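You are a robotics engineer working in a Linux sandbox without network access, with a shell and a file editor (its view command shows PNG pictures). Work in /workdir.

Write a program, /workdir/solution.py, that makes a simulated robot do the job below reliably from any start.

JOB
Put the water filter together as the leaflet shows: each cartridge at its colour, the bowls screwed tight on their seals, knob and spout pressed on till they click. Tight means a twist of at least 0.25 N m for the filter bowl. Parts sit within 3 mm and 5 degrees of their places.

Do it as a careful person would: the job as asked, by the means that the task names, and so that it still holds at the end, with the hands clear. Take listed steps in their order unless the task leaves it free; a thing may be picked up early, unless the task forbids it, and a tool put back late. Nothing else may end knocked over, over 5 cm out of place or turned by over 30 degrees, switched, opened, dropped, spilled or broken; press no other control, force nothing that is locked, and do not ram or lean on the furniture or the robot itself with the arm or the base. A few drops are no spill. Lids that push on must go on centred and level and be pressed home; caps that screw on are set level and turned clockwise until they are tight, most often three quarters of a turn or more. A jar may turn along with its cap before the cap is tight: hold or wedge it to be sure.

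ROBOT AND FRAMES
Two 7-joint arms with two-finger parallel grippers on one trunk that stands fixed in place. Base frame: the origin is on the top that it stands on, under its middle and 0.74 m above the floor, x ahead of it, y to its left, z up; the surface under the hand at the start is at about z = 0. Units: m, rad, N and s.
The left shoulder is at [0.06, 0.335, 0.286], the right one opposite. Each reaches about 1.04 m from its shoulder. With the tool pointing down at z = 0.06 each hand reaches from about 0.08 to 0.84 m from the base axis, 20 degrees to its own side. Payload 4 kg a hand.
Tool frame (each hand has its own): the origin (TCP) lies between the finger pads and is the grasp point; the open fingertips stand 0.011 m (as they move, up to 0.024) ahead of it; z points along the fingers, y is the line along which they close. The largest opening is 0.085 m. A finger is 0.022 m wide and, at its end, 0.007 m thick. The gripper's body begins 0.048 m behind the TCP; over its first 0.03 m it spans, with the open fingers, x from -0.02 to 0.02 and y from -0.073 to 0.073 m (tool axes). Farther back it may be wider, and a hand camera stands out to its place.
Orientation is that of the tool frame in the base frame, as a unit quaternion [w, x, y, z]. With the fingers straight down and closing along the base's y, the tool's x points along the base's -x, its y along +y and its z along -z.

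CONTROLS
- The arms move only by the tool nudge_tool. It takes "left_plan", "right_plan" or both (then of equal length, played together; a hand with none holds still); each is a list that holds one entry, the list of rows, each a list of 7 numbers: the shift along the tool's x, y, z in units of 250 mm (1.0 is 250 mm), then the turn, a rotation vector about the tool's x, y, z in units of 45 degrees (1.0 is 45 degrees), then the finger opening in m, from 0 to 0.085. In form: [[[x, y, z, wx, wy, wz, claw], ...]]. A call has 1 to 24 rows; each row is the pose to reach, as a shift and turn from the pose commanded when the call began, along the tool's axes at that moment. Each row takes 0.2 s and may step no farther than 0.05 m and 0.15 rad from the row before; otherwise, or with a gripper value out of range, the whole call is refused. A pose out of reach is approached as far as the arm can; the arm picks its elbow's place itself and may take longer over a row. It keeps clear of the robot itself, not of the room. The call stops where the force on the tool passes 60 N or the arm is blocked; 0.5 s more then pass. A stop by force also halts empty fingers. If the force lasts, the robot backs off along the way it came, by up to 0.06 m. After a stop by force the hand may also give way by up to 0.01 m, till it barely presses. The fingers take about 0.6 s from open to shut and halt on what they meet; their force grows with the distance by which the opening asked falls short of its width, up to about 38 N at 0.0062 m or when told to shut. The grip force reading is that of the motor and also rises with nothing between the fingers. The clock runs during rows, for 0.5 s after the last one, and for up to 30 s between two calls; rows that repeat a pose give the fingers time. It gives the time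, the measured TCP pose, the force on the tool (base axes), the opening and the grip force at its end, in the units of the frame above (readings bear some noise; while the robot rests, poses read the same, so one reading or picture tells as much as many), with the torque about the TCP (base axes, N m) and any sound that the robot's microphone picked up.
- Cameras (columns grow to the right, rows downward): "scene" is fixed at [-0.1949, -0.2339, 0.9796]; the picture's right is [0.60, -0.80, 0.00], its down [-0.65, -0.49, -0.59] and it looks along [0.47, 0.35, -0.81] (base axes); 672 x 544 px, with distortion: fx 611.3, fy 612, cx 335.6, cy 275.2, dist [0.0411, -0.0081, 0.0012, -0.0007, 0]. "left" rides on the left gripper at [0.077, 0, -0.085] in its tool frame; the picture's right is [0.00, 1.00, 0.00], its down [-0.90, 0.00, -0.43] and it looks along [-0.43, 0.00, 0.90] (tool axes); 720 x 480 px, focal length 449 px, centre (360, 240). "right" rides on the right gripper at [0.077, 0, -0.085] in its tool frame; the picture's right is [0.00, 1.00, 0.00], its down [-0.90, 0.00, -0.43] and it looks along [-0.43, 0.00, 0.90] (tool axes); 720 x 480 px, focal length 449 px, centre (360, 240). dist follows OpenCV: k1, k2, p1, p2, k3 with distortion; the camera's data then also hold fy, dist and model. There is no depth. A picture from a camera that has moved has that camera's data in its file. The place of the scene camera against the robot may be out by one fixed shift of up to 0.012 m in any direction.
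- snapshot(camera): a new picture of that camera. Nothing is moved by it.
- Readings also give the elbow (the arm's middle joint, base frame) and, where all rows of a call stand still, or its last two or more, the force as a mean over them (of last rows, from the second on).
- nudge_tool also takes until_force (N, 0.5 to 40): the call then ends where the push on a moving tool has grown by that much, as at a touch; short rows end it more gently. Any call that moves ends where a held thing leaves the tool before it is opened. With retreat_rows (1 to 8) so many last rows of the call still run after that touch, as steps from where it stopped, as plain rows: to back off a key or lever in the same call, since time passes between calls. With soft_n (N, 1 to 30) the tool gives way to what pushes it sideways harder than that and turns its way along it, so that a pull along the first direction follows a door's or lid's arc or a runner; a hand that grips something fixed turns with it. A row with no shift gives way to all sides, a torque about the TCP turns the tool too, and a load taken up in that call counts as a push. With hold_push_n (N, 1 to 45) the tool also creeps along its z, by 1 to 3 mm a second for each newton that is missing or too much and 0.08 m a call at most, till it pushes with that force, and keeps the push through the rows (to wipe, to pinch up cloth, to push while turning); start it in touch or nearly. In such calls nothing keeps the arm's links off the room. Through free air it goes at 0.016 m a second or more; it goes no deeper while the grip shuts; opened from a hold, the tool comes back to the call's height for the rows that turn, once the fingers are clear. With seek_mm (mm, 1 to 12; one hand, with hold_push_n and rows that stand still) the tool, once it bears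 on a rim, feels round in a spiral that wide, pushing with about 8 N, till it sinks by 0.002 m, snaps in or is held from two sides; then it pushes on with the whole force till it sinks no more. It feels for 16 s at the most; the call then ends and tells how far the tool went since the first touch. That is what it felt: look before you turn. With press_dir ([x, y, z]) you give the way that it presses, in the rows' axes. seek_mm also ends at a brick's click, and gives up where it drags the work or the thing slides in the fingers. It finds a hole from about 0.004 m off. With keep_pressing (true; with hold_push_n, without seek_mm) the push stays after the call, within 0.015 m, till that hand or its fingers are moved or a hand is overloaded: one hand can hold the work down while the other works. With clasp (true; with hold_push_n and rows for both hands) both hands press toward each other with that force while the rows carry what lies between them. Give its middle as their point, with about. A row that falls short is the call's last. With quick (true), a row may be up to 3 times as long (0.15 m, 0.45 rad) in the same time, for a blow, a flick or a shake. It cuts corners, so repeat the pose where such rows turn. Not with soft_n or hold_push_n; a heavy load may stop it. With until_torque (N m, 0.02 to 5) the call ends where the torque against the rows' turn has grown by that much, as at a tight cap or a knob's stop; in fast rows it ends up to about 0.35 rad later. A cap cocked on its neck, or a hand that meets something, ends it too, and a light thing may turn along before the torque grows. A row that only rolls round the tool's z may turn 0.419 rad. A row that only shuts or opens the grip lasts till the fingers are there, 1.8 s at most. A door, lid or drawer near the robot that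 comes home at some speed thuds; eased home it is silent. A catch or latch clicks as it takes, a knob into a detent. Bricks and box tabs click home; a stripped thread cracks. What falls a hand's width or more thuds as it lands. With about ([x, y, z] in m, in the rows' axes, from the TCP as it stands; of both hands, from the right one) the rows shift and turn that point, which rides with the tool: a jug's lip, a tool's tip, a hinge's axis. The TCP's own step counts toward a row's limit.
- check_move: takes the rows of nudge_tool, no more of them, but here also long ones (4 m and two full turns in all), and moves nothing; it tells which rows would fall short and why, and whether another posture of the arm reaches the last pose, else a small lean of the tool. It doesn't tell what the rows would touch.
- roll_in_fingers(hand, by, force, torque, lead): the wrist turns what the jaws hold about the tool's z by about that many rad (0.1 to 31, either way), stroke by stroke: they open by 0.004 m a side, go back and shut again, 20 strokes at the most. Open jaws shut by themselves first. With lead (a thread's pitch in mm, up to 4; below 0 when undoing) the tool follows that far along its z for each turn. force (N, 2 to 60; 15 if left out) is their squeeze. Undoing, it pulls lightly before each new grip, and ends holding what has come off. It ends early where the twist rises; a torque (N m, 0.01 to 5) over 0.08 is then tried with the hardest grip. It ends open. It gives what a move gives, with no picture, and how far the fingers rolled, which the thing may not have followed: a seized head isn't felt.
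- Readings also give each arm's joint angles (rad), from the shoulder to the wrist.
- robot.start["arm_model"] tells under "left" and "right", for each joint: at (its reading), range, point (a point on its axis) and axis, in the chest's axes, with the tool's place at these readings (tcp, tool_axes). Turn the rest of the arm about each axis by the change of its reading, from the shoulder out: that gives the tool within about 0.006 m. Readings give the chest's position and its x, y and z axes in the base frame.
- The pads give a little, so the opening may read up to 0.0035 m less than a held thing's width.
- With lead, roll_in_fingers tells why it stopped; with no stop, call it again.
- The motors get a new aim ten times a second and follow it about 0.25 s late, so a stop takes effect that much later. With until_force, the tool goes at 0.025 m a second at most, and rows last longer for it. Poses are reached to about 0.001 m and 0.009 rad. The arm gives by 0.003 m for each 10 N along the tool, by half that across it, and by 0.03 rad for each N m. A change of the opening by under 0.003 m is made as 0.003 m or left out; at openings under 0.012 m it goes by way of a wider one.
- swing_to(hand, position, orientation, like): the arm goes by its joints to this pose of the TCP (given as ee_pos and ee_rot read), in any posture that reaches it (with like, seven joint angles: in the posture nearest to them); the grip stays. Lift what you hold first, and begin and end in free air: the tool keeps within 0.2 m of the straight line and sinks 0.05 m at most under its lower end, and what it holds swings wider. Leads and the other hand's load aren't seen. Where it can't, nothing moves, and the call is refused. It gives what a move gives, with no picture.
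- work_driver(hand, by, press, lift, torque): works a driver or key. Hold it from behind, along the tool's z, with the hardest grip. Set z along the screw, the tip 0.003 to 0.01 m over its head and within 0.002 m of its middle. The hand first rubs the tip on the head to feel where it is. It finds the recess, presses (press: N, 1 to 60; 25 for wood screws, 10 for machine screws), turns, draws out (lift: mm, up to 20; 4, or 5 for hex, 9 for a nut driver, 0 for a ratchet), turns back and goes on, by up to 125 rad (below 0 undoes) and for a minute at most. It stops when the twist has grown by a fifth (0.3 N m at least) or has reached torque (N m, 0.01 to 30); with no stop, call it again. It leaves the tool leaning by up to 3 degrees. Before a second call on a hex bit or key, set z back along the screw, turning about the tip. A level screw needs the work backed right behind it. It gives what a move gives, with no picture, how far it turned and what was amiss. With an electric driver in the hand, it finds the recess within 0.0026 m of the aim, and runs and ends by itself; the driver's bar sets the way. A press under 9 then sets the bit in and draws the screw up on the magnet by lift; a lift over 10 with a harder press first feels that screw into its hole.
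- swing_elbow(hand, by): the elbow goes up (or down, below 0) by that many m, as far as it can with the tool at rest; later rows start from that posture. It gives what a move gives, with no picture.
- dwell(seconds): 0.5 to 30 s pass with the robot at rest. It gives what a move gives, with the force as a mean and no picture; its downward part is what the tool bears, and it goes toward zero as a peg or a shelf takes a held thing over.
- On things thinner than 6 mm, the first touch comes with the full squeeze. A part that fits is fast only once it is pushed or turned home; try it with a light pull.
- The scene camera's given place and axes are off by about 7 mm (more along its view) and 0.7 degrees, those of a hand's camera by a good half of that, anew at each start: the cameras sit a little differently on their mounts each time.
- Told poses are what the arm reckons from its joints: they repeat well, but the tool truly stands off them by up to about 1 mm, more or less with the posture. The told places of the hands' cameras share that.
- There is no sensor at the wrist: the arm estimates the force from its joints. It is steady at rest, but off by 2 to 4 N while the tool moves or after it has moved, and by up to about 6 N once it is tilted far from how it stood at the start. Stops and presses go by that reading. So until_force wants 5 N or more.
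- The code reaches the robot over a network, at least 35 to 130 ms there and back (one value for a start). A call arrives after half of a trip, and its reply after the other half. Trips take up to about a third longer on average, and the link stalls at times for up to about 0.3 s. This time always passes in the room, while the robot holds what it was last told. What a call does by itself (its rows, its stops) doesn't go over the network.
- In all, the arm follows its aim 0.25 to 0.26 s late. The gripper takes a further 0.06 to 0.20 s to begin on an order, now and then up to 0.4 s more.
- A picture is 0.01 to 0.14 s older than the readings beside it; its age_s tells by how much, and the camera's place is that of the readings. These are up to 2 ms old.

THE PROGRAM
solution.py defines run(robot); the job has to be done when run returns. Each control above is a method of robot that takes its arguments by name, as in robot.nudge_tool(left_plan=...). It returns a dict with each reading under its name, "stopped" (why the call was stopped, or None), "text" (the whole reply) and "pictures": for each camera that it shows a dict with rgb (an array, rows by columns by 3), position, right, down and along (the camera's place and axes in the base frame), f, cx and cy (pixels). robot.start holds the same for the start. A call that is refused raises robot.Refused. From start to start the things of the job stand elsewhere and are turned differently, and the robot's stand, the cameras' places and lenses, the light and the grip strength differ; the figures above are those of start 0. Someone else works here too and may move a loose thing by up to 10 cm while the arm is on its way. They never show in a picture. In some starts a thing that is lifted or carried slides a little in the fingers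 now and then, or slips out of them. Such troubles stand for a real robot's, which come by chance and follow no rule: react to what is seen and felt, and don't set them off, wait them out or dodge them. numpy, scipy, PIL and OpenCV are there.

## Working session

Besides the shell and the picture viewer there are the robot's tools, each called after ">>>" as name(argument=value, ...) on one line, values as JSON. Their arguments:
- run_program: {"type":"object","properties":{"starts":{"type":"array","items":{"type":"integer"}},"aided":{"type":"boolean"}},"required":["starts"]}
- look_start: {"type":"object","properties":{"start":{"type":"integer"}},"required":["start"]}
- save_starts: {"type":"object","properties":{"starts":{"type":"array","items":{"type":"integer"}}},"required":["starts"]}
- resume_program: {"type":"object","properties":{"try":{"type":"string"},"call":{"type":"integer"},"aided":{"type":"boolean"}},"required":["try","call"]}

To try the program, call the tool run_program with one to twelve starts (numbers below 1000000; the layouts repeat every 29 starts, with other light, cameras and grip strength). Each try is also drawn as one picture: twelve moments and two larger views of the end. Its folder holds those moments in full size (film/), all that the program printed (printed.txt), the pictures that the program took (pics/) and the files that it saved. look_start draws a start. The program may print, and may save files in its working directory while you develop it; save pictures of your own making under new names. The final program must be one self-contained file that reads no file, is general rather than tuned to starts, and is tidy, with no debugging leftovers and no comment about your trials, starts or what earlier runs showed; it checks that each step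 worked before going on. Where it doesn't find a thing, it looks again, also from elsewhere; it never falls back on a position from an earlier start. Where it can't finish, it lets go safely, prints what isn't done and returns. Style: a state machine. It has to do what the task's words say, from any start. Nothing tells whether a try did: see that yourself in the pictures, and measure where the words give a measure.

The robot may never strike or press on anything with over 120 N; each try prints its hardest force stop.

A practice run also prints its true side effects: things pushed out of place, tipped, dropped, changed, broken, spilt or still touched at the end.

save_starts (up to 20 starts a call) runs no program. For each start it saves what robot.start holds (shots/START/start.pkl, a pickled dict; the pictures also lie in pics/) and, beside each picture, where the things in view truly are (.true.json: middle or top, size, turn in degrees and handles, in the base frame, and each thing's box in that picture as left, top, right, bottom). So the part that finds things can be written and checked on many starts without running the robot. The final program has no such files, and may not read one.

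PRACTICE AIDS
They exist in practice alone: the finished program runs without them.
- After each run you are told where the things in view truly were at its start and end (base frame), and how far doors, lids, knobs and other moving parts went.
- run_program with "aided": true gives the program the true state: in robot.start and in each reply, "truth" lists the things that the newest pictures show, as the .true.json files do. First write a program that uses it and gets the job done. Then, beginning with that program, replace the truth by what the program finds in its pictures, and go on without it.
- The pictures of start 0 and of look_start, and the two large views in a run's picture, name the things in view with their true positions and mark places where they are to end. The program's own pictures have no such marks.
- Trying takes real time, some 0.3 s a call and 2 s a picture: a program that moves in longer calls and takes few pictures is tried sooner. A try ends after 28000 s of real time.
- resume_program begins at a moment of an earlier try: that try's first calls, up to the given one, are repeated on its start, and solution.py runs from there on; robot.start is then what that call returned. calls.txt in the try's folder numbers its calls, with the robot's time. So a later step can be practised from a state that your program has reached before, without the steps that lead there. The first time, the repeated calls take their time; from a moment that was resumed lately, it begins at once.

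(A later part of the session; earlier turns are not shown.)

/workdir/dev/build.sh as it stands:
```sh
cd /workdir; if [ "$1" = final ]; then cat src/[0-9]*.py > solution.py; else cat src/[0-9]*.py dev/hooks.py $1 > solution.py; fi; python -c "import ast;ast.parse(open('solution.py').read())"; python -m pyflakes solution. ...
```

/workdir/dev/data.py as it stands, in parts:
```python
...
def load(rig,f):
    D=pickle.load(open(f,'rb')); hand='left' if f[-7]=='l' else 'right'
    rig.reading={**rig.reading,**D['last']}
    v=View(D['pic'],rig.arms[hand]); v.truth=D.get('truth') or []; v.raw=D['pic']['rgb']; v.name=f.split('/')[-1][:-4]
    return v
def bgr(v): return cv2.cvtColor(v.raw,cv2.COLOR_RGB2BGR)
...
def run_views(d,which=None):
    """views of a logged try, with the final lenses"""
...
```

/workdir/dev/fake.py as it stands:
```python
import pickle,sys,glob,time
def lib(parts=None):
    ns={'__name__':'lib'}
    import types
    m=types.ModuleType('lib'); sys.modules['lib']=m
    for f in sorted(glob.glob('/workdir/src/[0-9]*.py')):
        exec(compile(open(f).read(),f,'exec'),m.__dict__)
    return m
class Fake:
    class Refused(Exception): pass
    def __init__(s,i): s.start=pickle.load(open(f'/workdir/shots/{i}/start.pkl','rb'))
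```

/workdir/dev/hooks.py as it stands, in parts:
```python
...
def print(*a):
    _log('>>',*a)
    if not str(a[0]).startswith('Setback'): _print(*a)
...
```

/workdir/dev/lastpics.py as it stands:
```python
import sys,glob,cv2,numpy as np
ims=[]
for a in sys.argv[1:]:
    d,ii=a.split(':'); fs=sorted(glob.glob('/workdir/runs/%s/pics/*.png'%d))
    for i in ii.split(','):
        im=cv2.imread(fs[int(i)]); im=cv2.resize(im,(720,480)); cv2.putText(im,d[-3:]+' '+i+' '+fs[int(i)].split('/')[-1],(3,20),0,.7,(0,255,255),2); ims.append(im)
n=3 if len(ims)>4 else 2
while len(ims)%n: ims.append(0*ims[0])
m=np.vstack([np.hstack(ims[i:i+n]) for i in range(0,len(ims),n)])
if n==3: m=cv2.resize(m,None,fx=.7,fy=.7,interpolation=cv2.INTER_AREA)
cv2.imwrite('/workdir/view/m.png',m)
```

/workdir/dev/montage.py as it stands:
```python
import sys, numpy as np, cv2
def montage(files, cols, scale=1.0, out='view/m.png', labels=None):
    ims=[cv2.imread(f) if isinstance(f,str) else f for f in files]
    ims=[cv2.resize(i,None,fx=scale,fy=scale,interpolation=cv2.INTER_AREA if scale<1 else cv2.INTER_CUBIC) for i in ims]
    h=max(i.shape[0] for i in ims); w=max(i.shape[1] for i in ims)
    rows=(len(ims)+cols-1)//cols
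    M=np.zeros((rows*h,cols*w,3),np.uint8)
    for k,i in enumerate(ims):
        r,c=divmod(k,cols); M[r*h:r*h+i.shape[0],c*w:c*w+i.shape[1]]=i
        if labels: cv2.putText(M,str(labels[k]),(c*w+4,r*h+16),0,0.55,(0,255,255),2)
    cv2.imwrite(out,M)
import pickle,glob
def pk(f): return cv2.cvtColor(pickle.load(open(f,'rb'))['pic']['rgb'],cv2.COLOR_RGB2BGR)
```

```bash
cd /workdir; grep -h "follow_leaflet" runs/090_*/log.txt | cut -c8- | sort | uniq | awk '{print}' | cut -c1-100 | tail -45; for n in 581 582 583; do echo == $n; grep -v "swing\|refit\|TOUCH\|LEAN" runs/090_start$n/log.txt | tail -14 | cut -c1-150; done; grep -h "FORCED" runs/090_start5{78,80,84}/log.txt
```

```text
>> Setback in follow_leaflet: the right hand fell short by 0.069 m and 0.00 rad.
follow_leaflet pics 2 moved [2.0, -0.0, 0.0] err []
follow_leaflet pics 3 moved [-0.0, -0.0, -0.0] err [-1.0, -0.0]
follow_leaflet pics 3 moved [-0.0, -0.0, -0.0] err []
follow_leaflet pics 3 moved [-0.0, -0.0, 0.0] err [0.0, -1.0]
follow_leaflet pics 3 moved [-0.0, -0.0, 0.0] err []
follow_leaflet pics 3 moved [-0.0, 0.0, 0.0] err []
follow_leaflet pics 3 moved [-1.0, -0.0, 0.0] err [-2.0, -0.0]
follow_leaflet pics 3 moved [-1.0, 0.0, -0.0] err [1.0, -1.0]
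follow_leaflet pics 3 moved [-1.0, 0.0, -0.0] err [1.0, -2.0]
follow_leaflet pics 3 moved [-1.0, 0.0, -0.0] err []
follow_leaflet pics 3 moved [-1.0, 2.0, -0.0] err [-1.0, 1.0]
follow_leaflet pics 3 moved [-1.0, 2.0, 0.0] err [-1.0, -1.0]
follow_leaflet pics 3 moved [-1.0, 4.0, -0.0] err [-2.0, -0.0]
follow_leaflet pics 3 moved [-2.0, 0.0, -0.0] err [1.0, -1.0]
follow_leaflet pics 3 moved [-2.0, 1.0, 0.0] err []
follow_leaflet pics 3 moved [-5.0, -0.0, 1.0] err [1.0, -2.0]
follow_leaflet pics 3 moved [-5.0, 1.0, 1.0] err [-0.0, -1.0]
follow_leaflet pics 3 moved [0.0, 0.0, -0.0] err []
follow_leaflet pics 3 moved [0.0, 0.0, 0.0] err [-2.0, -0.0]
follow_leaflet pics 3 moved [0.0, 0.0, 0.0] err [-3.0, -0.0]
follow_leaflet pics 3 moved [0.0, 0.0, 0.0] err []
follow_leaflet pics 3 moved [0.0, 1.0, 0.0] err [-1.0, 0.0]
follow_leaflet pics 3 moved [1.0, -0.0, -0.0] err [-2.0, -1.0]
follow_leaflet pics 3 moved [1.0, -0.0, -0.0] err []
follow_leaflet pics 3 moved [1.0, -3.0, 0.0] err [-1.0, -0.0]
follow_leaflet pics 3 moved [1.0, 0.0, -0.0] err []
follow_leaflet pics 3 moved [3.0, -2.0, -1.0] err [-2.0, -0.0]
follow_leaflet pics 3 moved [4.0, -0.0, -0.0] err [-3.0, -1.0]
follow_leaflet pics 3 moved [6.0, -7.0, -0.0] err [-2.0, -0.0]
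follow_leaflet pics 3 moved [9.0, 0.0, 0.0] err [1.0, -2.0]
== 581
1382.2    LOSE bowl at [242.0, -243.0, 29.0] tilt 90
1458.6    lost []
1458.6 examine [bowl at the green neck] #155
1472.6    measure 2 0.45 UNSURE
1477.5    measure 3 0.40 UNSURE
1487.2    measure 4 0.42 UNSURE
1487.2    LOSE bowl at [582.0, 34.0, 28.0] tilt 90
1487.2 >> Setback in examine: the pictures of the bowl don't agree.
1487.2 recover  #159
1494.4 search  #159
1712.2    LOSE bowl at [243.0, -242.0, 29.0] tilt 90
1712.2    lost ['bowl', 'bowl']
1712.2 finish  #190
1721.9 >> Not done: bowl at the green neck, bowl at the black neck, finding the bowl, finding the bowl.
== 582
1390.3    measure 3 0.50 UNSURE
1399.1    err [201.8, 234.8, 0.5] tilt 90/90 yawerr 134
1399.1 examine [bowl at the green neck] #148
1406.3    measure 2 0.45 UNSURE
1409.0    measure 3 0.50 
1414.8    measure 4 0.40 
1414.8    LOSE bowl err [211.6, 240.2, 0.5] tilt 90/90 yawerr 134
1414.8 >> Setback in examine: the pictures of the bowl don't agree.
1414.8 recover  #152
1416.3 search  #152
1666.7    LOSE bowl err [-0.4, 0.1, 0.5] tilt 90/90 yawerr 0
1666.7    lost ['bowl', 'bowl']
1666.7 finish  #185
1683.1 >> Not done: bowl at the green neck, bowl at the black neck, finding the bowl, finding the bowl.
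== 583
 490.8 recover  #43
 505.1 follow_leaflet pics 3 moved [4.0, -0.0, -0.0] err [-3.0, -1.0]
 505.1 search  #46
 717.2    lost []
 717.2 examine [white cartridge at the white neck] #77
 720.8    LOSE white cartridge err [-131.8, -816.7, -68.0] tilt 90/0
 720.8 search  #78
 941.7    LOSE black cartridge err [-0.1, -0.5, 0.0] tilt 0/0
 941.7    LOSE bowl err [-0.0, -1.1, 0.5] tilt 90/90 yawerr -0
 941.7    LOSE bowl err [0.0, 0.9, 0.5] tilt 90/90 yawerr 0
 941.7    LOSE bowl err [2.2, -0.9, -0.5] tilt 0/0
1162.4    lost ['white cartridge']
1162.4 finish  #138
1167.0 >> Not done: white cartridge at the white neck, green cartridge at the green neck, black cartridge at the black neck, bowl at the white neck, b
 446.8    FORCED SLIP at [458.0, 281.0, 200.0]
 592.4    FORCED SLIP at [482.0, 403.0, 159.0]
 724.7    FORCED SLIP at [397.0, 76.0, 287.0]
 875.8    FORCED SLIP at [414.0, 123.0, 289.0]
1139.2    FORCED SLIP at [429.0, 105.0, 240.0]
1520.8    FORCED SLIP at [442.0, -256.0, 288.0]
 521.5    FORCED SLIP at [429.0, 397.0, 199.0]
 669.8    FORCED SLIP at [381.0, 373.0, 285.0]
 782.0    FORCED SLIP at [252.0, 359.0, 285.0]
 927.8    FORCED SLIP at [445.0, -58.0, 79.0]
1160.9    FORCED SLIP at [372.0, 136.0, 300.0]
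 494.5    FORCED SLIP at [460.0, 247.0, 200.0]
 582.0    FORCED SLIP at [374.0, 146.0, 285.0]
 712.1    FORCED SLIP at [323.0, 261.0, 285.0]
```

```bash
cd /workdir/dev; python - <<'E'
from data import *
for n in (581,582,583):
    M=pickle.load(open('/workdir/runs/090_start%d/meta.pkl'%n,'rb')); k=max(i for i,x in enumerate(M) if x['state'] not in('search','follow_leaflet'))
    seen={}
    for i in range(k+1,len(M)):
        for t in M[i]['truth']:
            if 'bowl' in t['name'] or 'white' in t['name'] or 'leaflet' in t['name']: seen.setdefault((t['name'],tuple(np.round(t['centre'],2).tolist()),t['tilt']),[]).append(i)
    print(n,k,len(M)); [print('  ',a,b) for a,b in seen.items()]
E
```

```text
581 158 190
582 151 185
   ('white cartridge', (0.4, 0.28, 0.09), 0) [152, 153, 154, 155, 156, 157, 158, 159, 160, 161, 162, 163, 164, 165, 166, 167, 168, 169, 170, 171, 172, 173, 174, 175, 176, 177, 178, 179, 180, 181, 182, 183, 184]
   ('filter bowl', (0.4, 0.28, 0.09), 0) [152, 153, 154, 155, 156, 157, 158, 159, 160, 161, 162, 163, 164, 165, 166, 167, 168, 169, 170, 171, 172, 173, 174, 175, 176, 177, 178, 179, 180, 181, 182, 183, 184]
   ('filter bowl', (0.77, -0.39, 0.05), 0) [152, 153, 154, 155, 156, 157, 158, 159, 160, 161, 162, 163, 164, 165, 166, 167, 168, 169, 170, 171, 172, 173, 174, 175, 176, 177, 178, 179, 180, 181, 182, 183, 184]
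   ('filter bowl', (0.44, -0.24, 0.03), 90) [152, 153, 154, 155, 156, 157, 158, 159, 160, 161, 162, 163, 164, 165, 166, 167, 168, 169, 170, 171, 172, 173, 174, 175, 176, 177, 178, 179, 180, 181, 182, 183, 184]
   ('leaflet', (0.65, 0.19, 0.13), 0) [152, 153, 155, 156, 160, 162, 166, 174]
583 77 138
   ('white cartridge', (0.44, 0.3, 0.09), 0) [78, 79, 80, 81, 82, 83, 84, 85, 86, 87, 88, 89, 90, 91, 92, 93, 94, 95, 96, 97, 98, 99, 100, 101, 102, 103, 104, 105, 106, 107, 108, 109, 110, 111, 112, 113, 114, 115, 116, 117, 118, 119, 120, 121, 122, 123, 124, 125, 126, 127, 128, 129, 130, 131, 132, 133, 134, 135, 136, 137]
   ('filter bowl', (0.15, 0.01, 0.03), 90) [78, 79, 80, 81, 82, 83, 84, 85, 86, 87, 88, 89, 90, 91, 92, 93, 94, 95, 96, 97, 98, 99, 100, 101, 102, 103, 104, 105, 106, 107, 108, 109, 110, 111, 112, 113, 114, 115, 116, 117, 118, 119, 120, 121, 122, 123, 124, 125, 126, 127, 128, 129, 130, 131, 132, 133, 134, 135, 136, 137]
   ('filter bowl', (0.34, -0.09, 0.05), 0) [78, 79, 80, 81, 82, 83, 84, 85, 86, 87, 88, 89, 90, 91, 92, 93, 94, 95, 96, 97, 98, 99, 100, 101, 102, 103, 104, 105, 106, 107, 108, 109, 110, 111, 112, 113, 114, 115, 116, 117, 118, 119, 120, 121, 122, 123, 124, 125, 126, 127, 128, 129, 130, 131, 132, 133, 134, 135, 136, 137]
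   ('filter bowl', (0.25, -0.19, 0.03), 90) [78, 79, 80, 81, 82, 83, 84, 85, 86, 87, 88, 89, 90, 91, 92, 93, 94, 95, 96, 97, 98, 99, 100, 101, 102, 103, 104, 105, 106, 107, 108, 109, 110, 111, 112, 113, 114, 115, 116, 117, 118, 119, 120, 121, 122, 123, 124, 125, 126, 127, 128, 129, 130, 131, 132, 133, 134, 135, 136, 137]
   ('leaflet', (0.65, 0.24, 0.13), 0) [87, 91, 98, 100, 108, 110, 112, 114, 117, 118, 124]
```

```bash
cd /workdir; grep -B6 -A3 "Setback in follow_leaflet" runs/090_*/log.txt | cut -c1-170; echo; ls -d runs/0[67]* | cut -c6-8 | uniq -c | tr '\n' ' '; echo; cat runs/06[5-9]_*/printed.txt runs/07[0-3]_*/printed.txt 2>/dev/null | grep Setback | sed 's/[0-9.]\+//g' | sort | uniq -c | sort -rn; grep -h ">> Setback" runs/079*/log.txt | cut -c1-140; cd dev; python - <<'E'
from data import *
ims=[bgr(v) for v in run_views('090_start581',(155,156,157))]+[bgr(v) for v in run_views('090_start583',(46,47,78))]
m=np.vstack([np.hstack(ims[i:i+3]) for i in (0,3)]); cv2.imwrite('../view/m.png',cv2.resize(m,None,fx=.7,fy=.7,interpolation=cv2.INTER_AREA))
E
```

```text
runs/090_start578/log.txt-1520.8 recover  #147
runs/090_start578/log.txt-1525.2   !! thud None 
runs/090_start578/log.txt-1526.7   !! thud None 
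runs/090_start578/log.txt-1529.5    swing 
runs/090_start578/log.txt-1532.3    swing 
runs/090_start578/log.txt-1533.2   !!  None reach
runs/090_start578/log.txt:1533.2 >> Setback in follow_leaflet: the right hand fell short by 0.069 m and 0.00 rad.
runs/090_start578/log.txt-1533.2 recover  #148
runs/090_start578/log.txt-1535.2 search  #148
runs/090_start578/log.txt-1543.9    swing 

     12 060      12 061       4 062      12 063       8 064       6 065      12 066      12 067       1 068       1 069       1 070       1 071      12 072      12 073       1 074       1 075       1 076       1 077       1 078       6 079 
      7 Setback in pick: the fingers met something on their way to the seal
      5 Setback in bring: the part slipped out of the left hand
      3 Setback in pick: the part slipped out of the left hand
      3 Setback in pick: the bowl is not where it was
      2 Setback in pick: the part slipped out of the right hand
      2 Setback in pick: the fingers met something on their way to the spout
      2 Setback in pick: the fingers closed to  m, which is not the seal
      2 Setback in bring: the part slipped out of the right hand
      1 Setback in screw: the bowl is not on its neck
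      1 Setback in pick: the right arm finds no way to a resting place
      1 Setback in pick: the knob is not where it was
      1 Setback in pick: the fingers met something on their way to the knob
      1 Setback in pick: the fingers met something on their way to the bowl
      1 Setback in pick: the fingers closed to  m, which is not the knob
      1 Setback in loosen: the fingers met something on their way to the seal
      1 Setback in examine: the right arm finds no way to a resting place
      1 Setback in examine: the pictures of the spout don't agree
      1 Setback in bring: the spout is no longer in the fingers
 593.7 >> Setback in look_for_bowl: the fingers have missed the bowl.
 719.1 >> Setback in look_for_bowl: the bowl is not on its neck.
1012.6 >> Setback in look_for_bowl: the fingers have missed the bowl.
 633.2 >> Setback in look_for_bowl: the fingers have missed the bowl.
 757.1 >> Setback in look_for_bowl: the bowl is not on its neck.
 964.7 >> Setback in pick: the fingers met something on their way to the bowl.
1041.8 >> Setback in look_for_bowl: the fingers have missed the bowl.
 646.9 >> Setback in look_for_bowl: the fingers have missed the bowl.
 770.5 >> Setback in look_for_bowl: the bowl is not on its neck.
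1014.3 >> Setback in look_for_bowl: the fingers have missed the bowl.
 678.0 >> Setback in look_for_bowl: the fingers have missed the bowl.
 800.8 >> Setback in look_for_bowl: the bowl is not on its neck.
1036.3 >> Setback in look_for_bowl: the fingers have missed the bowl.
 485.2 >> Setback in bring: the part slipped out of the left hand.
 548.8 >> Setback in pick: the bowl is not where it was.
 636.2 >> Setback in look_for_bowl: the fingers have missed the bowl.
 762.1 >> Setback in look_for_bowl: the bowl is not on its neck.
 954.9 >> Setback in pick: the part slipped out of the right hand.
1020.7 >> Setback in look_for_bowl: the fingers have missed the bowl.
```

View /workdir/view/m.png

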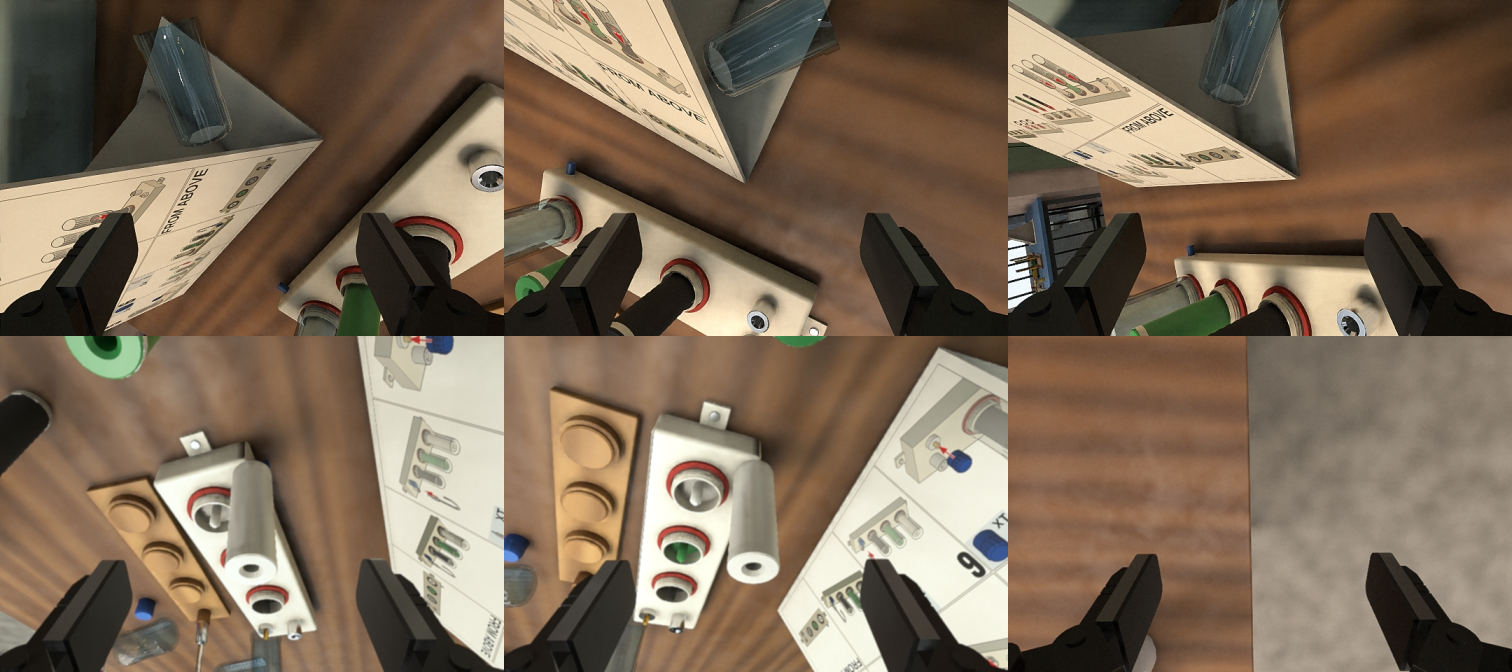

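```bash
cd /workdir; sh dev/build.sh final; cp solution.py dev/final_091.py; wc -l solution.py; awk 'length>120' solution.py | wc -l; grep -n -i "truth\|open(\|pickle\|_log\|start [0-9]\|trial\|debug\|TODO" solution.py; grep -n "^\s*#" solution.py; head -14 solution.py
```

```text
2517 solution.py
0
13:# ---------------------------------------------------------------- geometry
14:# Poses are 4 x 4 matrices. Every helper takes stacks of its arguments too.
188:# ---------------------------------------------------------------- the arms
596:# ---------------------------------------------------------------- pictures
688:# ---------------------------------------------------------------- outlines
689:# An outline, seen from eyes (k, 1, 3) given in its own frame, returns its points, their outward directions and the
690:# stretch of outline that each stands for, which is nil where the point is hidden.
900:# ---------------------------------------------------------------- the things
901:# The head's frame stands under its middle neck, x toward the tap end, y toward its back. The board's stands under
902:# its middle boss, x toward the spout's holder. A part's stands at the end that goes onto the head, z upward.
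1048:# ---------------------------------------------------------------- finding things
1399:# ---------------------------------------------------------------- what is known of the table
1607:# ---------------------------------------------------------------- how the parts are handled
1609:# A hold that costs STANDING or more only serves to stand the spout in its socket, and from SHIFTING on to shift it.
1818:# ---------------------------------------------------------------- the job
1872:    # ------------------------------------------------------------ getting about
1956:    # ------------------------------------------------------------ states that take stock
2106:    # ------------------------------------------------------------ states that move a part
2365:    # ------------------------------------------------------------ states that make a part fast
2480:    # ------------------------------------------------------------ states that end something
"""Puts the water filter together: seals, cartridges, bowls, knob and spout, in the leaflet's order."""

import contextlib
import itertools
import math

import cv2
import numpy as np
from scipy.interpolate import CubicSpline
from scipy.ndimage import gaussian_filter1d
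from scipy.spatial.transform import Rotation

# ---------------------------------------------------------------- geometry
# Poses are 4 x 4 matrices. Every helper takes stacks of its arguments too.
```

>>> run_program(starts=[586,587,588,589,590,591,592,593,594,595,596,597])

```text
start 586: the program ran to its end; ended at 1262 s after 581 calls; force stops 0; side effects: none; picture: runs/091_start586/film.png
truly, at the start (base frame, m): rubber seal middle [0.19, 0.288, 0.023], turned -85.0 degrees; rubber seal middle [0.197, 0.208, 0.023], turned -85.0 degrees; green cartridge middle [0.392, 0.544, 0.052], turned -153.0 degrees; rubber seal middle [0.205, 0.128, 0.023], turned -85.0 degrees; black cartridge middle [0.241, 0.379, 0.052], turned 33.0 degrees; filter bowl middle [0.07, -0.171, 0.028], turned 171.0 degrees; filter bowl middle [0.437, -0.146, 0.028], turned 107.0 degrees; filter bowl middle [0.498, -0.262, 0.028], turned -174.0 degrees; spout middle [0.215, 0.024, 0.086], turned 5.0 degrees; tap knob middle [0.099, 0.01, 0.013], turned 119.0 degrees; leaflet middle [0.568, 0.175, 0.133], turned -78.0 degrees; parts board middle [0.2, 0.176, 0.016], turned -85.0 degrees
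truly, at the end (base frame, m): rubber seal middle [0.344, 0.052, 0.037], turned -105.0 degrees; white cartridge middle [0.345, 0.228, 0.086], turned -14.0 degrees; rubber seal middle [0.344, 0.228, 0.037], turned -82.0 degrees; green cartridge middle [0.345, 0.14, 0.086], turned 137.0 degrees; rubber seal middle [0.344, 0.14, 0.037], turned -74.0 degrees; black cartridge middle [0.344, 0.052, 0.086], turned 72.0 degrees; filter bowl middle [0.345, 0.14, 0.093], turned 99.0 degrees; filter bowl middle [0.345, 0.228, 0.093], turned -13.0 degrees; filter bowl middle [0.345, 0.052, 0.093], turned -119.0 degrees; spout middle [0.335, -0.036, 0.111], turned -88.0 degrees; tap knob middle [0.318, -0.035, 0.055], turned 25.0 degrees
Setback in pick: the bowl is not where it was.
The water filter is put together.

start 587: the program ran to its end; ended at 1155 s after 557 calls; force stops 0; side effects: none; picture: runs/091_start587/film.png
truly, at the start (base frame, m): rubber seal middle [0.199, 0.261, 0.023], turned -73.0 degrees; white cartridge middle [0.377, 0.329, 0.052], turned -126.0 degrees; rubber seal middle [0.223, 0.185, 0.023], turned -73.0 degrees; green cartridge middle [0.306, 0.456, 0.052], turned -162.0 degrees; rubber seal middle [0.246, 0.108, 0.023], turned -73.0 degrees; black cartridge middle [0.107, 0.252, 0.052], turned -118.0 degrees; filter bowl middle [0.221, -0.154, 0.028], turned 71.0 degrees; filter bowl middle [0.525, -0.271, 0.028], turned 55.0 degrees; filter bowl middle [0.39, -0.273, 0.028], turned -12.0 degrees; spout middle [0.277, 0.009, 0.086], turned 17.0 degrees; tap knob middle [0.181, -0.068, 0.013], turned -82.0 degrees; leaflet middle [0.629, 0.124, 0.133], turned -79.0 degrees; parts board middle [0.232, 0.154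, 0.016], turned -73.0 degrees
truly, at the end (base frame, m): rubber seal middle [0.394, 0.052, 0.037], turned -89.0 degrees; white cartridge middle [0.395, 0.227, 0.086], turned -134.0 degrees; rubber seal middle [0.394, 0.228, 0.037], turned -78.0 degrees; green cartridge middle [0.395, 0.139, 0.086], turned 151.0 degrees; rubber seal middle [0.394, 0.14, 0.037], turned -67.0 degrees; black cartridge middle [0.395, 0.051, 0.086], turned -161.0 degrees; filter bowl middle [0.395, 0.228, 0.093], turned -35.0 degrees; filter bowl middle [0.395, 0.052, 0.093], turned -153.0 degrees; filter bowl middle [0.395, 0.14, 0.093], turned -168.0 degrees; spout middle [0.385, -0.035, 0.111], turned -90.0 degrees; tap knob middle [0.368, -0.035, 0.055], turned -57.0 degrees
The water filter is put together.

start 588: the program ran to its end; ended at 1176 s after 542 calls; force stops 0; side effects: none; picture: runs/091_start588/film.png
truly, at the start (base frame, m): rubber seal middle [0.214, 0.263, 0.023], turned -85.0 degrees; white cartridge middle [0.383, 0.316, 0.052], turned -134.0 degrees; rubber seal middle [0.221, 0.184, 0.023], turned -85.0 degrees; green cartridge middle [0.409, 0.404, 0.052], turned 55.0 degrees; rubber seal middle [0.228, 0.104, 0.023], turned -85.0 degrees; black cartridge middle [0.31, 0.386, 0.052], turned 16.0 degrees; filter bowl middle [0.266, -0.226, 0.028], turned -54.0 degrees; filter bowl middle [0.467, -0.219, 0.028], turned -97.0 degrees; filter bowl middle [0.364, -0.365, 0.028], turned -116.0 degrees; spout middle [0.238, 0.0, 0.086], turned 5.0 degrees; tap knob middle [0.287, -0.044, 0.013], turned -3.0 degrees; leaflet middle [0.598, 0.139, 0.133], turned -78.0 degrees; parts board middle [0.224, 0.152, 0.016], turned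 -85.0 degrees
truly, at the end (base frame, m): rubber seal middle [0.394, 0.052, 0.037], turned -92.0 degrees; white cartridge middle [0.395, 0.228, 0.086], turned -139.0 degrees; rubber seal middle [0.395, 0.227, 0.037], turned -66.0 degrees; green cartridge middle [0.395, 0.141, 0.086], turned 20.0 degrees; rubber seal middle [0.395, 0.14, 0.037], turned -74.0 degrees; black cartridge middle [0.395, 0.052, 0.086], turned 58.0 degrees; filter bowl middle [0.395, 0.14, 0.093], turned 116.0 degrees; filter bowl middle [0.395, 0.228, 0.093], turned 144.0 degrees; filter bowl middle [0.395, 0.052, 0.093], turned 147.0 degrees; spout middle [0.385, -0.035, 0.111], turned -91.0 degrees; tap knob middle [0.368, -0.035, 0.055], turned -64.0 degrees
The water filter is put together.

start 589: the program ran to its end; ended at 1129 s after 550 calls; force stops 0; side effects: none; picture: runs/091_start589/film.png
truly, at the start (base frame, m): rubber seal middle [0.255, 0.276, 0.023], turned -90.0 degrees; white cartridge middle [0.612, 0.362, 0.052], turned -112.0 degrees; rubber seal middle [0.255, 0.196, 0.023], turned -90.0 degrees; green cartridge middle [0.461, 0.436, 0.052], turned -164.0 degrees; rubber seal middle [0.256, 0.116, 0.023], turned -90.0 degrees; black cartridge middle [0.279, 0.388, 0.052], turned 0.0 degrees; filter bowl middle [0.15, -0.103, 0.028], turned 130.0 degrees; filter bowl middle [0.399, -0.17, 0.028], turned -57.0 degrees; filter bowl middle [0.394, -0.346, 0.028], turned -2.0 degrees; spout middle [0.256, 0.012, 0.086], turned 0.0 degrees; tap knob middle [0.251, -0.147, 0.013], turned -50.0 degrees; leaflet middle [0.647, 0.103, 0.133], turned -86.0 degrees; parts board middle [0.256, 0.164, 0.016], turned -90.0 degrees
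truly, at the end (base frame, m): rubber seal middle [0.395, 0.052, 0.037], turned -102.0 degrees; white cartridge middle [0.394, 0.228, 0.086], turned -158.0 degrees; rubber seal middle [0.394, 0.228, 0.037], turned -89.0 degrees; green cartridge middle [0.395, 0.14, 0.086], turned 146.0 degrees; rubber seal middle [0.394, 0.141, 0.037], turned -92.0 degrees; black cartridge middle [0.396, 0.052, 0.086], turned 94.0 degrees; filter bowl middle [0.395, 0.14, 0.093], turned 90.0 degrees; filter bowl middle [0.395, 0.228, 0.093], turned -35.0 degrees; filter bowl middle [0.395, 0.052, 0.093], turned 32.0 degrees; spout middle [0.385, -0.035, 0.111], turned -90.0 degrees; tap knob middle [0.368, -0.035, 0.055], turned -28.0 degrees
Setback in pick: the bowl is not where it was.
The water filter is put together.

start 590: the program ran to its end; ended at 1287 s after 630 calls; force stops 0; side effects: none; picture: runs/091_start590/film.png
truly, at the start (base frame, m): rubber seal middle [0.23, 0.405, 0.023], turned -102.0 degrees; white cartridge middle [0.465, 0.551, 0.052], turned -169.0 degrees; rubber seal middle [0.214, 0.327, 0.023], turned -102.0 degrees; rubber seal middle [0.198, 0.249, 0.023], turned -102.0 degrees; black cartridge middle [0.354, 0.477, 0.052], turned -3.0 degrees; filter bowl middle [0.284, -0.051, 0.028], turned -167.0 degrees; filter bowl middle [0.417, 0.009, 0.028], turned 139.0 degrees; filter bowl middle [0.283, -0.21, 0.028], turned 158.0 degrees; spout middle [0.177, 0.146, 0.086], turned -12.0 degrees; tap knob middle [0.126, 0.06, 0.013], turned -144.0 degrees; leaflet middle [0.592, 0.136, 0.133], turned -90.0 degrees; parts board middle [0.207, 0.296, 0.016], turned -102.0 degrees
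truly, at the end (base frame, m): rubber seal middle [0.345, 0.153, 0.037], turned 123.0 degrees; white cartridge middle [0.344, 0.329, 0.086], turned 160.0 degrees; rubber seal middle [0.344, 0.327, 0.037], turned -44.0 degrees; green cartridge middle [0.345, 0.24, 0.086], turned 56.0 degrees; rubber seal middle [0.344, 0.24, 0.037], turned -103.0 degrees; black cartridge middle [0.345, 0.152, 0.086], turned -56.0 degrees; filter bowl middle [0.345, 0.24, 0.093], turned 178.0 degrees; filter bowl middle [0.345, 0.328, 0.093], turned -5.0 degrees; filter bowl middle [0.345, 0.152, 0.093], turned -148.0 degrees; spout middle [0.335, 0.065, 0.111], turned -90.0 degrees; tap knob middle [0.318, 0.065, 0.055], turned -140.0 degrees
Setback in check: the seal at the white neck does not sit right.
Setback in pick: the fingers closed to 0.000 m, which is not the seal.
Setback in pick: the white cartridge is not where it was.
The water filter is put together.

start 591: the program ran to its end; ended at 1128 s after 538 calls; force stops 0; side effects: none; picture: runs/091_start591/film.png
truly, at the start (base frame, m): rubber seal middle [0.209, 0.298, 0.023], turned -90.0 degrees; white cartridge middle [0.325, 0.389, 0.052], turned 162.0 degrees; rubber seal middle [0.209, 0.218, 0.023], turned -90.0 degrees; green cartridge middle [0.397, 0.516, 0.052], turned 84.0 degrees; rubber seal middle [0.209, 0.138, 0.023], turned -90.0 degrees; black cartridge middle [0.211, 0.443, 0.052], turned 120.0 degrees; filter bowl middle [0.242, -0.136, 0.028], turned 130.0 degrees; filter bowl middle [0.458, -0.264, 0.028], turned 42.0 degrees; filter bowl middle [0.281, -0.275, 0.028], turned 117.0 degrees; spout middle [0.209, 0.034, 0.086], turned 0.0 degrees; leaflet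 middle [0.572, 0.075, 0.133], turned -95.0 degrees; parts board middle [0.209, 0.186, 0.016], turned -90.0 degrees
truly, at the end (base frame, m): rubber seal middle [0.344, 0.052, 0.037], turned -104.0 degrees; white cartridge middle [0.344, 0.228, 0.086], turned 135.0 degrees; rubber seal middle [0.344, 0.228, 0.037], turned -87.0 degrees; green cartridge middle [0.346, 0.14, 0.086], turned 20.0 degrees; rubber seal middle [0.344, 0.14, 0.037], turned -88.0 degrees; black cartridge middle [0.345, 0.053, 0.086], turned 130.0 degrees; filter bowl middle [0.345, 0.228, 0.093], turned -48.0 degrees; filter bowl middle [0.345, 0.14, 0.093], turned -159.0 degrees; filter bowl middle [0.345, 0.052, 0.093], turned -155.0 degrees; spout middle [0.335, -0.035, 0.111], turned -90.0 degrees; tap knob middle [0.318, -0.035, 0.055], turned -48.0 degrees
The water filter is put together.

start 592: the program ran to its end; ended at 1159 s after 553 calls; force stops 0; side effects: none; picture: runs/091_start592/film.png
truly, at the start (base frame, m): rubber seal middle [0.264, 0.299, 0.023], turned -101.0 degrees; white cartridge middle [0.476, 0.371, 0.052], turned 97.0 degrees; rubber seal middle [0.248, 0.221, 0.023], turned -101.0 degrees; green cartridge middle [0.357, 0.407, 0.052], turned 12.0 degrees; rubber seal middle [0.232, 0.143, 0.023], turned -101.0 degrees; black cartridge middle [0.155, 0.408, 0.052], turned 152.0 degrees; filter bowl middle [0.298, -0.161, 0.028], turned -67.0 degrees; filter bowl middle [0.44, -0.117, 0.028], turned -92.0 degrees; filter bowl middle [0.342, -0.285, 0.028], turned 51.0 degrees; spout middle [0.211, 0.04, 0.086], turned -11.0 degrees; tap knob middle [0.202, -0.133, 0.013], turned -31.0 degrees; leaflet middle [0.653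, -0.015, 0.133], turned -91.0 degrees; parts board middle [0.241, 0.19, 0.016], turned -101.0 degrees
truly, at the end (base frame, m): rubber seal middle [0.394, 0.052, 0.037], turned -112.0 degrees; white cartridge middle [0.395, 0.228, 0.086], turned 72.0 degrees; rubber seal middle [0.394, 0.228, 0.037], turned -88.0 degrees; green cartridge middle [0.395, 0.139, 0.086], turned -41.0 degrees; rubber seal middle [0.395, 0.139, 0.037], turned -139.0 degrees; black cartridge middle [0.395, 0.053, 0.086], turned -28.0 degrees; filter bowl middle [0.395, 0.14, 0.093], turned 143.0 degrees; filter bowl middle [0.395, 0.228, 0.093], turned 13.0 degrees; filter bowl middle [0.395, 0.052, 0.093], turned -149.0 degrees; spout middle [0.385, -0.034, 0.111], turned -91.0 degrees; tap knob middle [0.368, -0.035, 0.055], turned 0.0 degrees
The water filter is put together.

start 593: the program ran to its end; ended at 1245 s after 627 calls; force stops 0; side effects: none; picture: runs/091_start593/film.png
truly, at the start (base frame, m): rubber seal middle [0.223, 0.294, 0.023], turned -89.0 degrees; white cartridge middle [0.472, 0.33, 0.052], turned 44.0 degrees; rubber seal middle [0.224, 0.214, 0.023], turned -89.0 degrees; green cartridge middle [0.493, 0.493, 0.052], turned -13.0 degrees; rubber seal middle [0.226, 0.134, 0.023], turned -89.0 degrees; black cartridge middle [0.291, 0.415, 0.052], turned 48.0 degrees; filter bowl middle [0.238, -0.195, 0.028], turned -83.0 degrees; filter bowl middle [0.503, -0.17, 0.028], turned 93.0 degrees; filter bowl middle [0.407, -0.308, 0.028], turned 59.0 degrees; spout middle [0.228, 0.029, 0.086], turned 1.0 degrees; tap knob middle [0.188, -0.082, 0.013], turned 13.0 degrees; leaflet middle [0.627, 0.164, 0.133], turned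 -92.0 degrees; parts board middle [0.225, 0.182, 0.016], turned -89.0 degrees
truly, at the end (base frame, m): rubber seal middle [0.395, 0.052, 0.037], turned -67.0 degrees; white cartridge middle [0.395, 0.228, 0.086], turned 22.0 degrees; rubber seal middle [0.395, 0.227, 0.037], turned -85.0 degrees; green cartridge middle [0.395, 0.14, 0.086], turned -58.0 degrees; rubber seal middle [0.394, 0.14, 0.037], turned -90.0 degrees; black cartridge middle [0.395, 0.052, 0.086], turned 89.0 degrees; filter bowl middle [0.395, 0.14, 0.093], turned -4.0 degrees; filter bowl middle [0.395, 0.228, 0.093], turned 11.0 degrees; filter bowl middle [0.395, 0.052, 0.093], turned -137.0 degrees; spout middle [0.385, -0.035, 0.111], turned -90.0 degrees; tap knob middle [0.368, -0.035, 0.055], turned 42.0 degrees
Setback in bring: the part slipped out of the left hand.
The water filter is put together.

start 594: the program ran to its end; ended at 1232 s after 588 calls; force stops 0; side effects: none; picture: runs/091_start594/film.png
truly, at the start (base frame, m): rubber seal middle [0.29, 0.308, 0.023], turned -111.0 degrees; white cartridge middle [0.435, 0.384, 0.052], turned 87.0 degrees; rubber seal middle [0.261, 0.234, 0.023], turned -111.0 degrees; green cartridge middle [0.417, 0.494, 0.052], turned -51.0 degrees; rubber seal middle [0.233, 0.159, 0.023], turned -111.0 degrees; black cartridge middle [0.299, 0.41, 0.052], turned 10.0 degrees; filter bowl middle [0.183, -0.127, 0.028], turned 106.0 degrees; filter bowl middle [0.408, -0.152, 0.028], turned -84.0 degrees; filter bowl middle [0.455, -0.331, 0.028], turned -115.0 degrees; spout middle [0.195, 0.062, 0.086], turned -21.0 degrees; tap knob middle [0.234, -0.02, 0.013], turned 180.0 degrees; leaflet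 middle [0.602, 0.199, 0.133], turned -95.0 degrees; parts board middle [0.25, 0.204, 0.016], turned -111.0 degrees
truly, at the end (base frame, m): rubber seal middle [0.395, 0.228, 0.037], turned -124.0 degrees; white cartridge middle [0.394, 0.228, 0.086], turned 62.0 degrees; rubber seal middle [0.394, 0.14, 0.037], turned -106.0 degrees; green cartridge middle [0.395, 0.14, 0.086], turned 48.0 degrees; rubber seal middle [0.394, 0.053, 0.037], turned -113.0 degrees; black cartridge middle [0.394, 0.052, 0.086], turned 48.0 degrees; filter bowl middle [0.395, 0.14, 0.093], turned 152.0 degrees; filter bowl middle [0.395, 0.228, 0.093], turned 173.0 degrees; filter bowl middle [0.395, 0.052, 0.093], turned 129.0 degrees; spout middle [0.385, -0.035, 0.111], turned -90.0 degrees; tap knob middle [0.368, -0.035, 0.055], turned -166.0 degrees
Setback in bring: the part slipped out of the left hand.
The water filter is put together.

start 595: the program ran to its end; ended at 1266 s after 561 calls; force stops 0; side effects: none; picture: runs/091_start595/film.png
truly, at the start (base frame, m): rubber seal middle [0.186, 0.337, 0.023], turned -75.0 degrees; white cartridge middle [0.406, 0.452, 0.052], turned 46.0 degrees; rubber seal middle [0.207, 0.26, 0.023], turned -75.0 degrees; green cartridge middle [0.533, 0.547, 0.052], turned -144.0 degrees; rubber seal middle [0.228, 0.182, 0.023], turned -75.0 degrees; black cartridge middle [0.212, 0.464, 0.052], turned 14.0 degrees; filter bowl middle [0.311, -0.138, 0.028], turned 150.0 degrees; filter bowl middle [0.605, -0.127, 0.028], turned -57.0 degrees; filter bowl middle [0.438, -0.266, 0.028], turned -39.0 degrees; spout middle [0.255, 0.082, 0.086], turned 15.0 degrees; tap knob middle [0.157, 0.034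, 0.013], turned -166.0 degrees; leaflet middle [0.641, 0.221, 0.133], turned -85.0 degrees; parts board middle [0.215, 0.229, 0.016], turned -75.0 degrees
truly, at the end (base frame, m): rubber seal middle [0.394, 0.152, 0.037], turned -96.0 degrees; white cartridge middle [0.395, 0.327, 0.086], turned 24.0 degrees; rubber seal middle [0.395, 0.328, 0.037], turned -78.0 degrees; green cartridge middle [0.395, 0.239, 0.086], turned 170.0 degrees; rubber seal middle [0.395, 0.24, 0.037], turned -138.0 degrees; black cartridge middle [0.395, 0.151, 0.086], turned 60.0 degrees; filter bowl middle [0.395, 0.328, 0.093], turned -155.0 degrees; filter bowl middle [0.395, 0.24, 0.093], turned 150.0 degrees; filter bowl middle [0.395, 0.152, 0.093], turned 162.0 degrees; spout middle [0.385, 0.066, 0.111], turned -91.0 degrees; tap knob middle [0.368, 0.065, 0.055], turned 168.0 degrees
The water filter is put together.

start 596: the program ran to its end; ended at 1721 s after 977 calls; force stops 0; side effects: none; picture: runs/091_start596/film.png
truly, at the start (base frame, m): rubber seal middle [0.404, -0.135, 0.023], turned 1.0 degrees; white cartridge middle [0.325, 0.113, 0.052], turned -33.0 degrees; rubber seal middle [0.484, -0.133, 0.023], turned 1.0 degrees; green cartridge middle [0.253, 0.111, 0.052], turned -177.0 degrees; rubber seal middle [0.564, -0.132, 0.023], turned 1.0 degrees; black cartridge middle [0.263, -0.131, 0.052], turned 59.0 degrees; filter bowl middle [0.668, -0.269, 0.028], turned -2.0 degrees; filter bowl middle [0.781, 0.087, 0.028], turned 165.0 degrees; filter bowl middle [0.982, 0.056, 0.028], turned -58.0 degrees; spout middle [0.668, -0.13, 0.086], turned 91.0 degrees; tap knob middle [0.744, -0.143, 0.013], turned 157.0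 degrees; leaflet middle [0.523, 0.31, 0.133], turned 3.0 degrees; parts board middle [0.516, -0.133, 0.016], turned 1.0 degrees
truly, at the end (base frame, m): rubber seal middle [0.422, 0.044, 0.037], turned 0.0 degrees; white cartridge middle [0.422, 0.044, 0.086], turned -36.0 degrees; rubber seal middle [0.51, 0.044, 0.037], turned 2.0 degrees; green cartridge middle [0.509, 0.045, 0.086], turned -78.0 degrees; rubber seal middle [0.598, 0.045, 0.037], turned 1.0 degrees; black cartridge middle [0.598, 0.044, 0.086], turned 100.0 degrees; filter bowl middle [0.51, 0.045, 0.093], turned 26.0 degrees; filter bowl middle [0.598, 0.045, 0.093], turned 164.0 degrees; filter bowl middle [0.422, 0.045, 0.093], turned -119.0 degrees; spout middle [0.684, 0.035, 0.111], turned -2.0 degrees; tap knob middle [0.685, 0.018, 0.055], turned 174.0 degrees; leaflet middle [0.523, 0.31, 0.133], turned 3.0 degrees
Setback in survey: the head and the leaflet were not both found.
Setback in survey: the head and the leaflet were not both found.
Setback in survey: the head and the leaflet were not both found.
Setback in survey: the head and the leaflet were not both found.
Setback in survey: the head and the leaflet were not both found.
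Setback in survey: the head and the leaflet were not both found.
Setback in survey: the head and the leaflet were not both found.
Setback in survey: the head and the leaflet were not both found.
Setback in survey: the head and the leaflet were not both found.
Setback in survey: the head and the leaflet were not both found.
Setback in survey: the head and the leaflet were not both found.
Setback in survey: the head and the leaflet were not both found.
Setback in survey: the head and the leaflet were not both found.
Setback in survey: the head and the leaflet were not both found.
Setback in survey: the head and the leaflet were not both found.
Setback in survey: the head and the leaflet were not both found.
Setback in survey: the head and the leaflet were not both found.
Setback in survey: the head and the leaflet were not both found.
Setback in survey: the head and the leaflet were not both found.
Setback in survey: the head and the leaflet were not both found.
Setback in survey: the head and the leaflet were not both found.
Setback in survey: the head and the leaflet were not both found.
Setback in survey: the head and the leaflet were not both found.
Setback in survey: the head and the leaflet were not both found.
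The water filter is put together.

start 597: the program ran to its end; ended at 1212 s after 566 calls; force stops 0; side effects: none; picture: runs/091_start597/film.png
truly, at the start (base frame, m): rubber seal middle [0.231, 0.233, 0.023], turned -89.0 degrees; white cartridge middle [0.284, 0.334, 0.052], turned 51.0 degrees; rubber seal middle [0.233, 0.153, 0.023], turned -89.0 degrees; green cartridge middle [0.423, 0.355, 0.052], turned 46.0 degrees; rubber seal middle [0.234, 0.073, 0.023], turned -89.0 degrees; black cartridge middle [0.13, 0.208, 0.052], turned -69.0 degrees; filter bowl middle [0.217, -0.292, 0.028], turned 117.0 degrees; filter bowl middle [0.51, -0.301, 0.028], turned 22.0 degrees; filter bowl middle [0.366, -0.388, 0.028], turned -6.0 degrees; spout middle [0.236, -0.031, 0.086], turned 1.0 degrees; tap knob middle [0.18, -0.083, 0.013], turned 156.0 degrees; leaflet middle [0.538, 0.022, 0.133], turned -98.0 degrees; parts board middle [0.233, 0.121, 0.016], turned -89.0 degrees
truly, at the end (base frame, m): rubber seal middle [0.344, 0.002, 0.037], turned -111.0 degrees; green cartridge middle [0.345, 0.091, 0.086], turned -2.0 degrees; black cartridge middle [0.346, 0.002, 0.086], turned -112.0 degrees; filter bowl middle [0.345, 0.09, 0.093], turned -167.0 degrees; filter bowl middle [0.345, 0.002, 0.093], turned -170.0 degrees; spout middle [0.335, -0.085, 0.111], turned -90.0 degrees; tap knob middle [0.318, -0.085, 0.055], turned 180.0 degrees
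The water filter is put together.
```

```bash
cd /workdir; ls runs/091_start596/pics | head -30 | tr '\n' ' '; head -50 runs/091_start596/calls.txt | cut -c1-100; cd dev; python - <<'E'
import cv2,glob,numpy as np,os
fs=sorted([f for f in glob.glob('/workdir/runs/091_start596/pics/*.png') if not os.path.basename(f).startswith('000_')],key=lambda f:int(os.path.basename(f).split('_')[0]))
ims=[cv2.putText(cv2.imread(f),os.path.basename(f),(10,30),0,1,(0,0,255),2) for f in fs[:9]]
m=np.vstack([np.hstack(ims[i:i+3]) for i in (0,3,6)]); cv2.imwrite('../view/m2.png',cv2.resize(m,None,fx=.7,fy=.7,interpolation=cv2.INTER_AREA))
E
python lastpics.py 091_start597:-1,-2
```

```text
000_left.json 000_left.png 000_right.json 000_right.png 000_scene.json 000_scene.png 005_left.json 005_left.png 010_left.json 010_left.png 016_left.json 016_left.png 022_left.json 022_left.png 025_left.json 025_left.png 031_left.json 031_left.png 037_left.json 037_left.png 043_left.json 043_left.png 047_left.json 047_left.png 052_left.json 052_left.png 059_left.json 059_left.png 064_left.json 064_left.png 1 0.4 s check_move
2 3.4 s nudge_tool
3 6.5 s nudge_tool
4 6.6 s snapshot
5 6.9 s check_move
6 7.7 s nudge_tool
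7 8.4 s check_move
8 10.4 s nudge_tool
9 10.6 s snapshot
10 10.8 s check_move
11 12.7 s nudge_tool
12 13.2 s check_move
13 14.9 s nudge_tool
14 15.0 s snapshot
15 15.6 s check_move
16 17.2 s nudge_tool
17 18.2 s check_move
18 19.5 s nudge_tool
19 19.6 s snapshot
20 20.4 s check_move
21 21.6 s nudge_tool
22 21.8 s snapshot
23 22.0 s check_move
24 22.9 s nudge_tool
25 23.8 s check_move
26 26.4 s nudge_tool
27 26.5 s snapshot
28 27.0 s check_move
29 29.0 s nudge_tool
30 29.9 s check_move
31 31.6 s nudge_tool
32 31.7 s snapshot
33 32.3 s check_move
34 34.6 s nudge_tool
35 35.6 s check_move
36 37.6 s nudge_tool
37 37.8 s snapshot
38 38.5 s check_move
39 39.9 s nudge_tool
40 40.0 s snapshot
41 40.3 s check_move
42 41.2 s nudge_tool
43 42.3 s check_move
44 44.4 s nudge_tool
45 44.5 s snapshot
46 45.1 s check_move
47 47.6 s nudge_tool
48 48.7 s check_move
49 50.3 s nudge_tool
50 50.5 s snapshot
```

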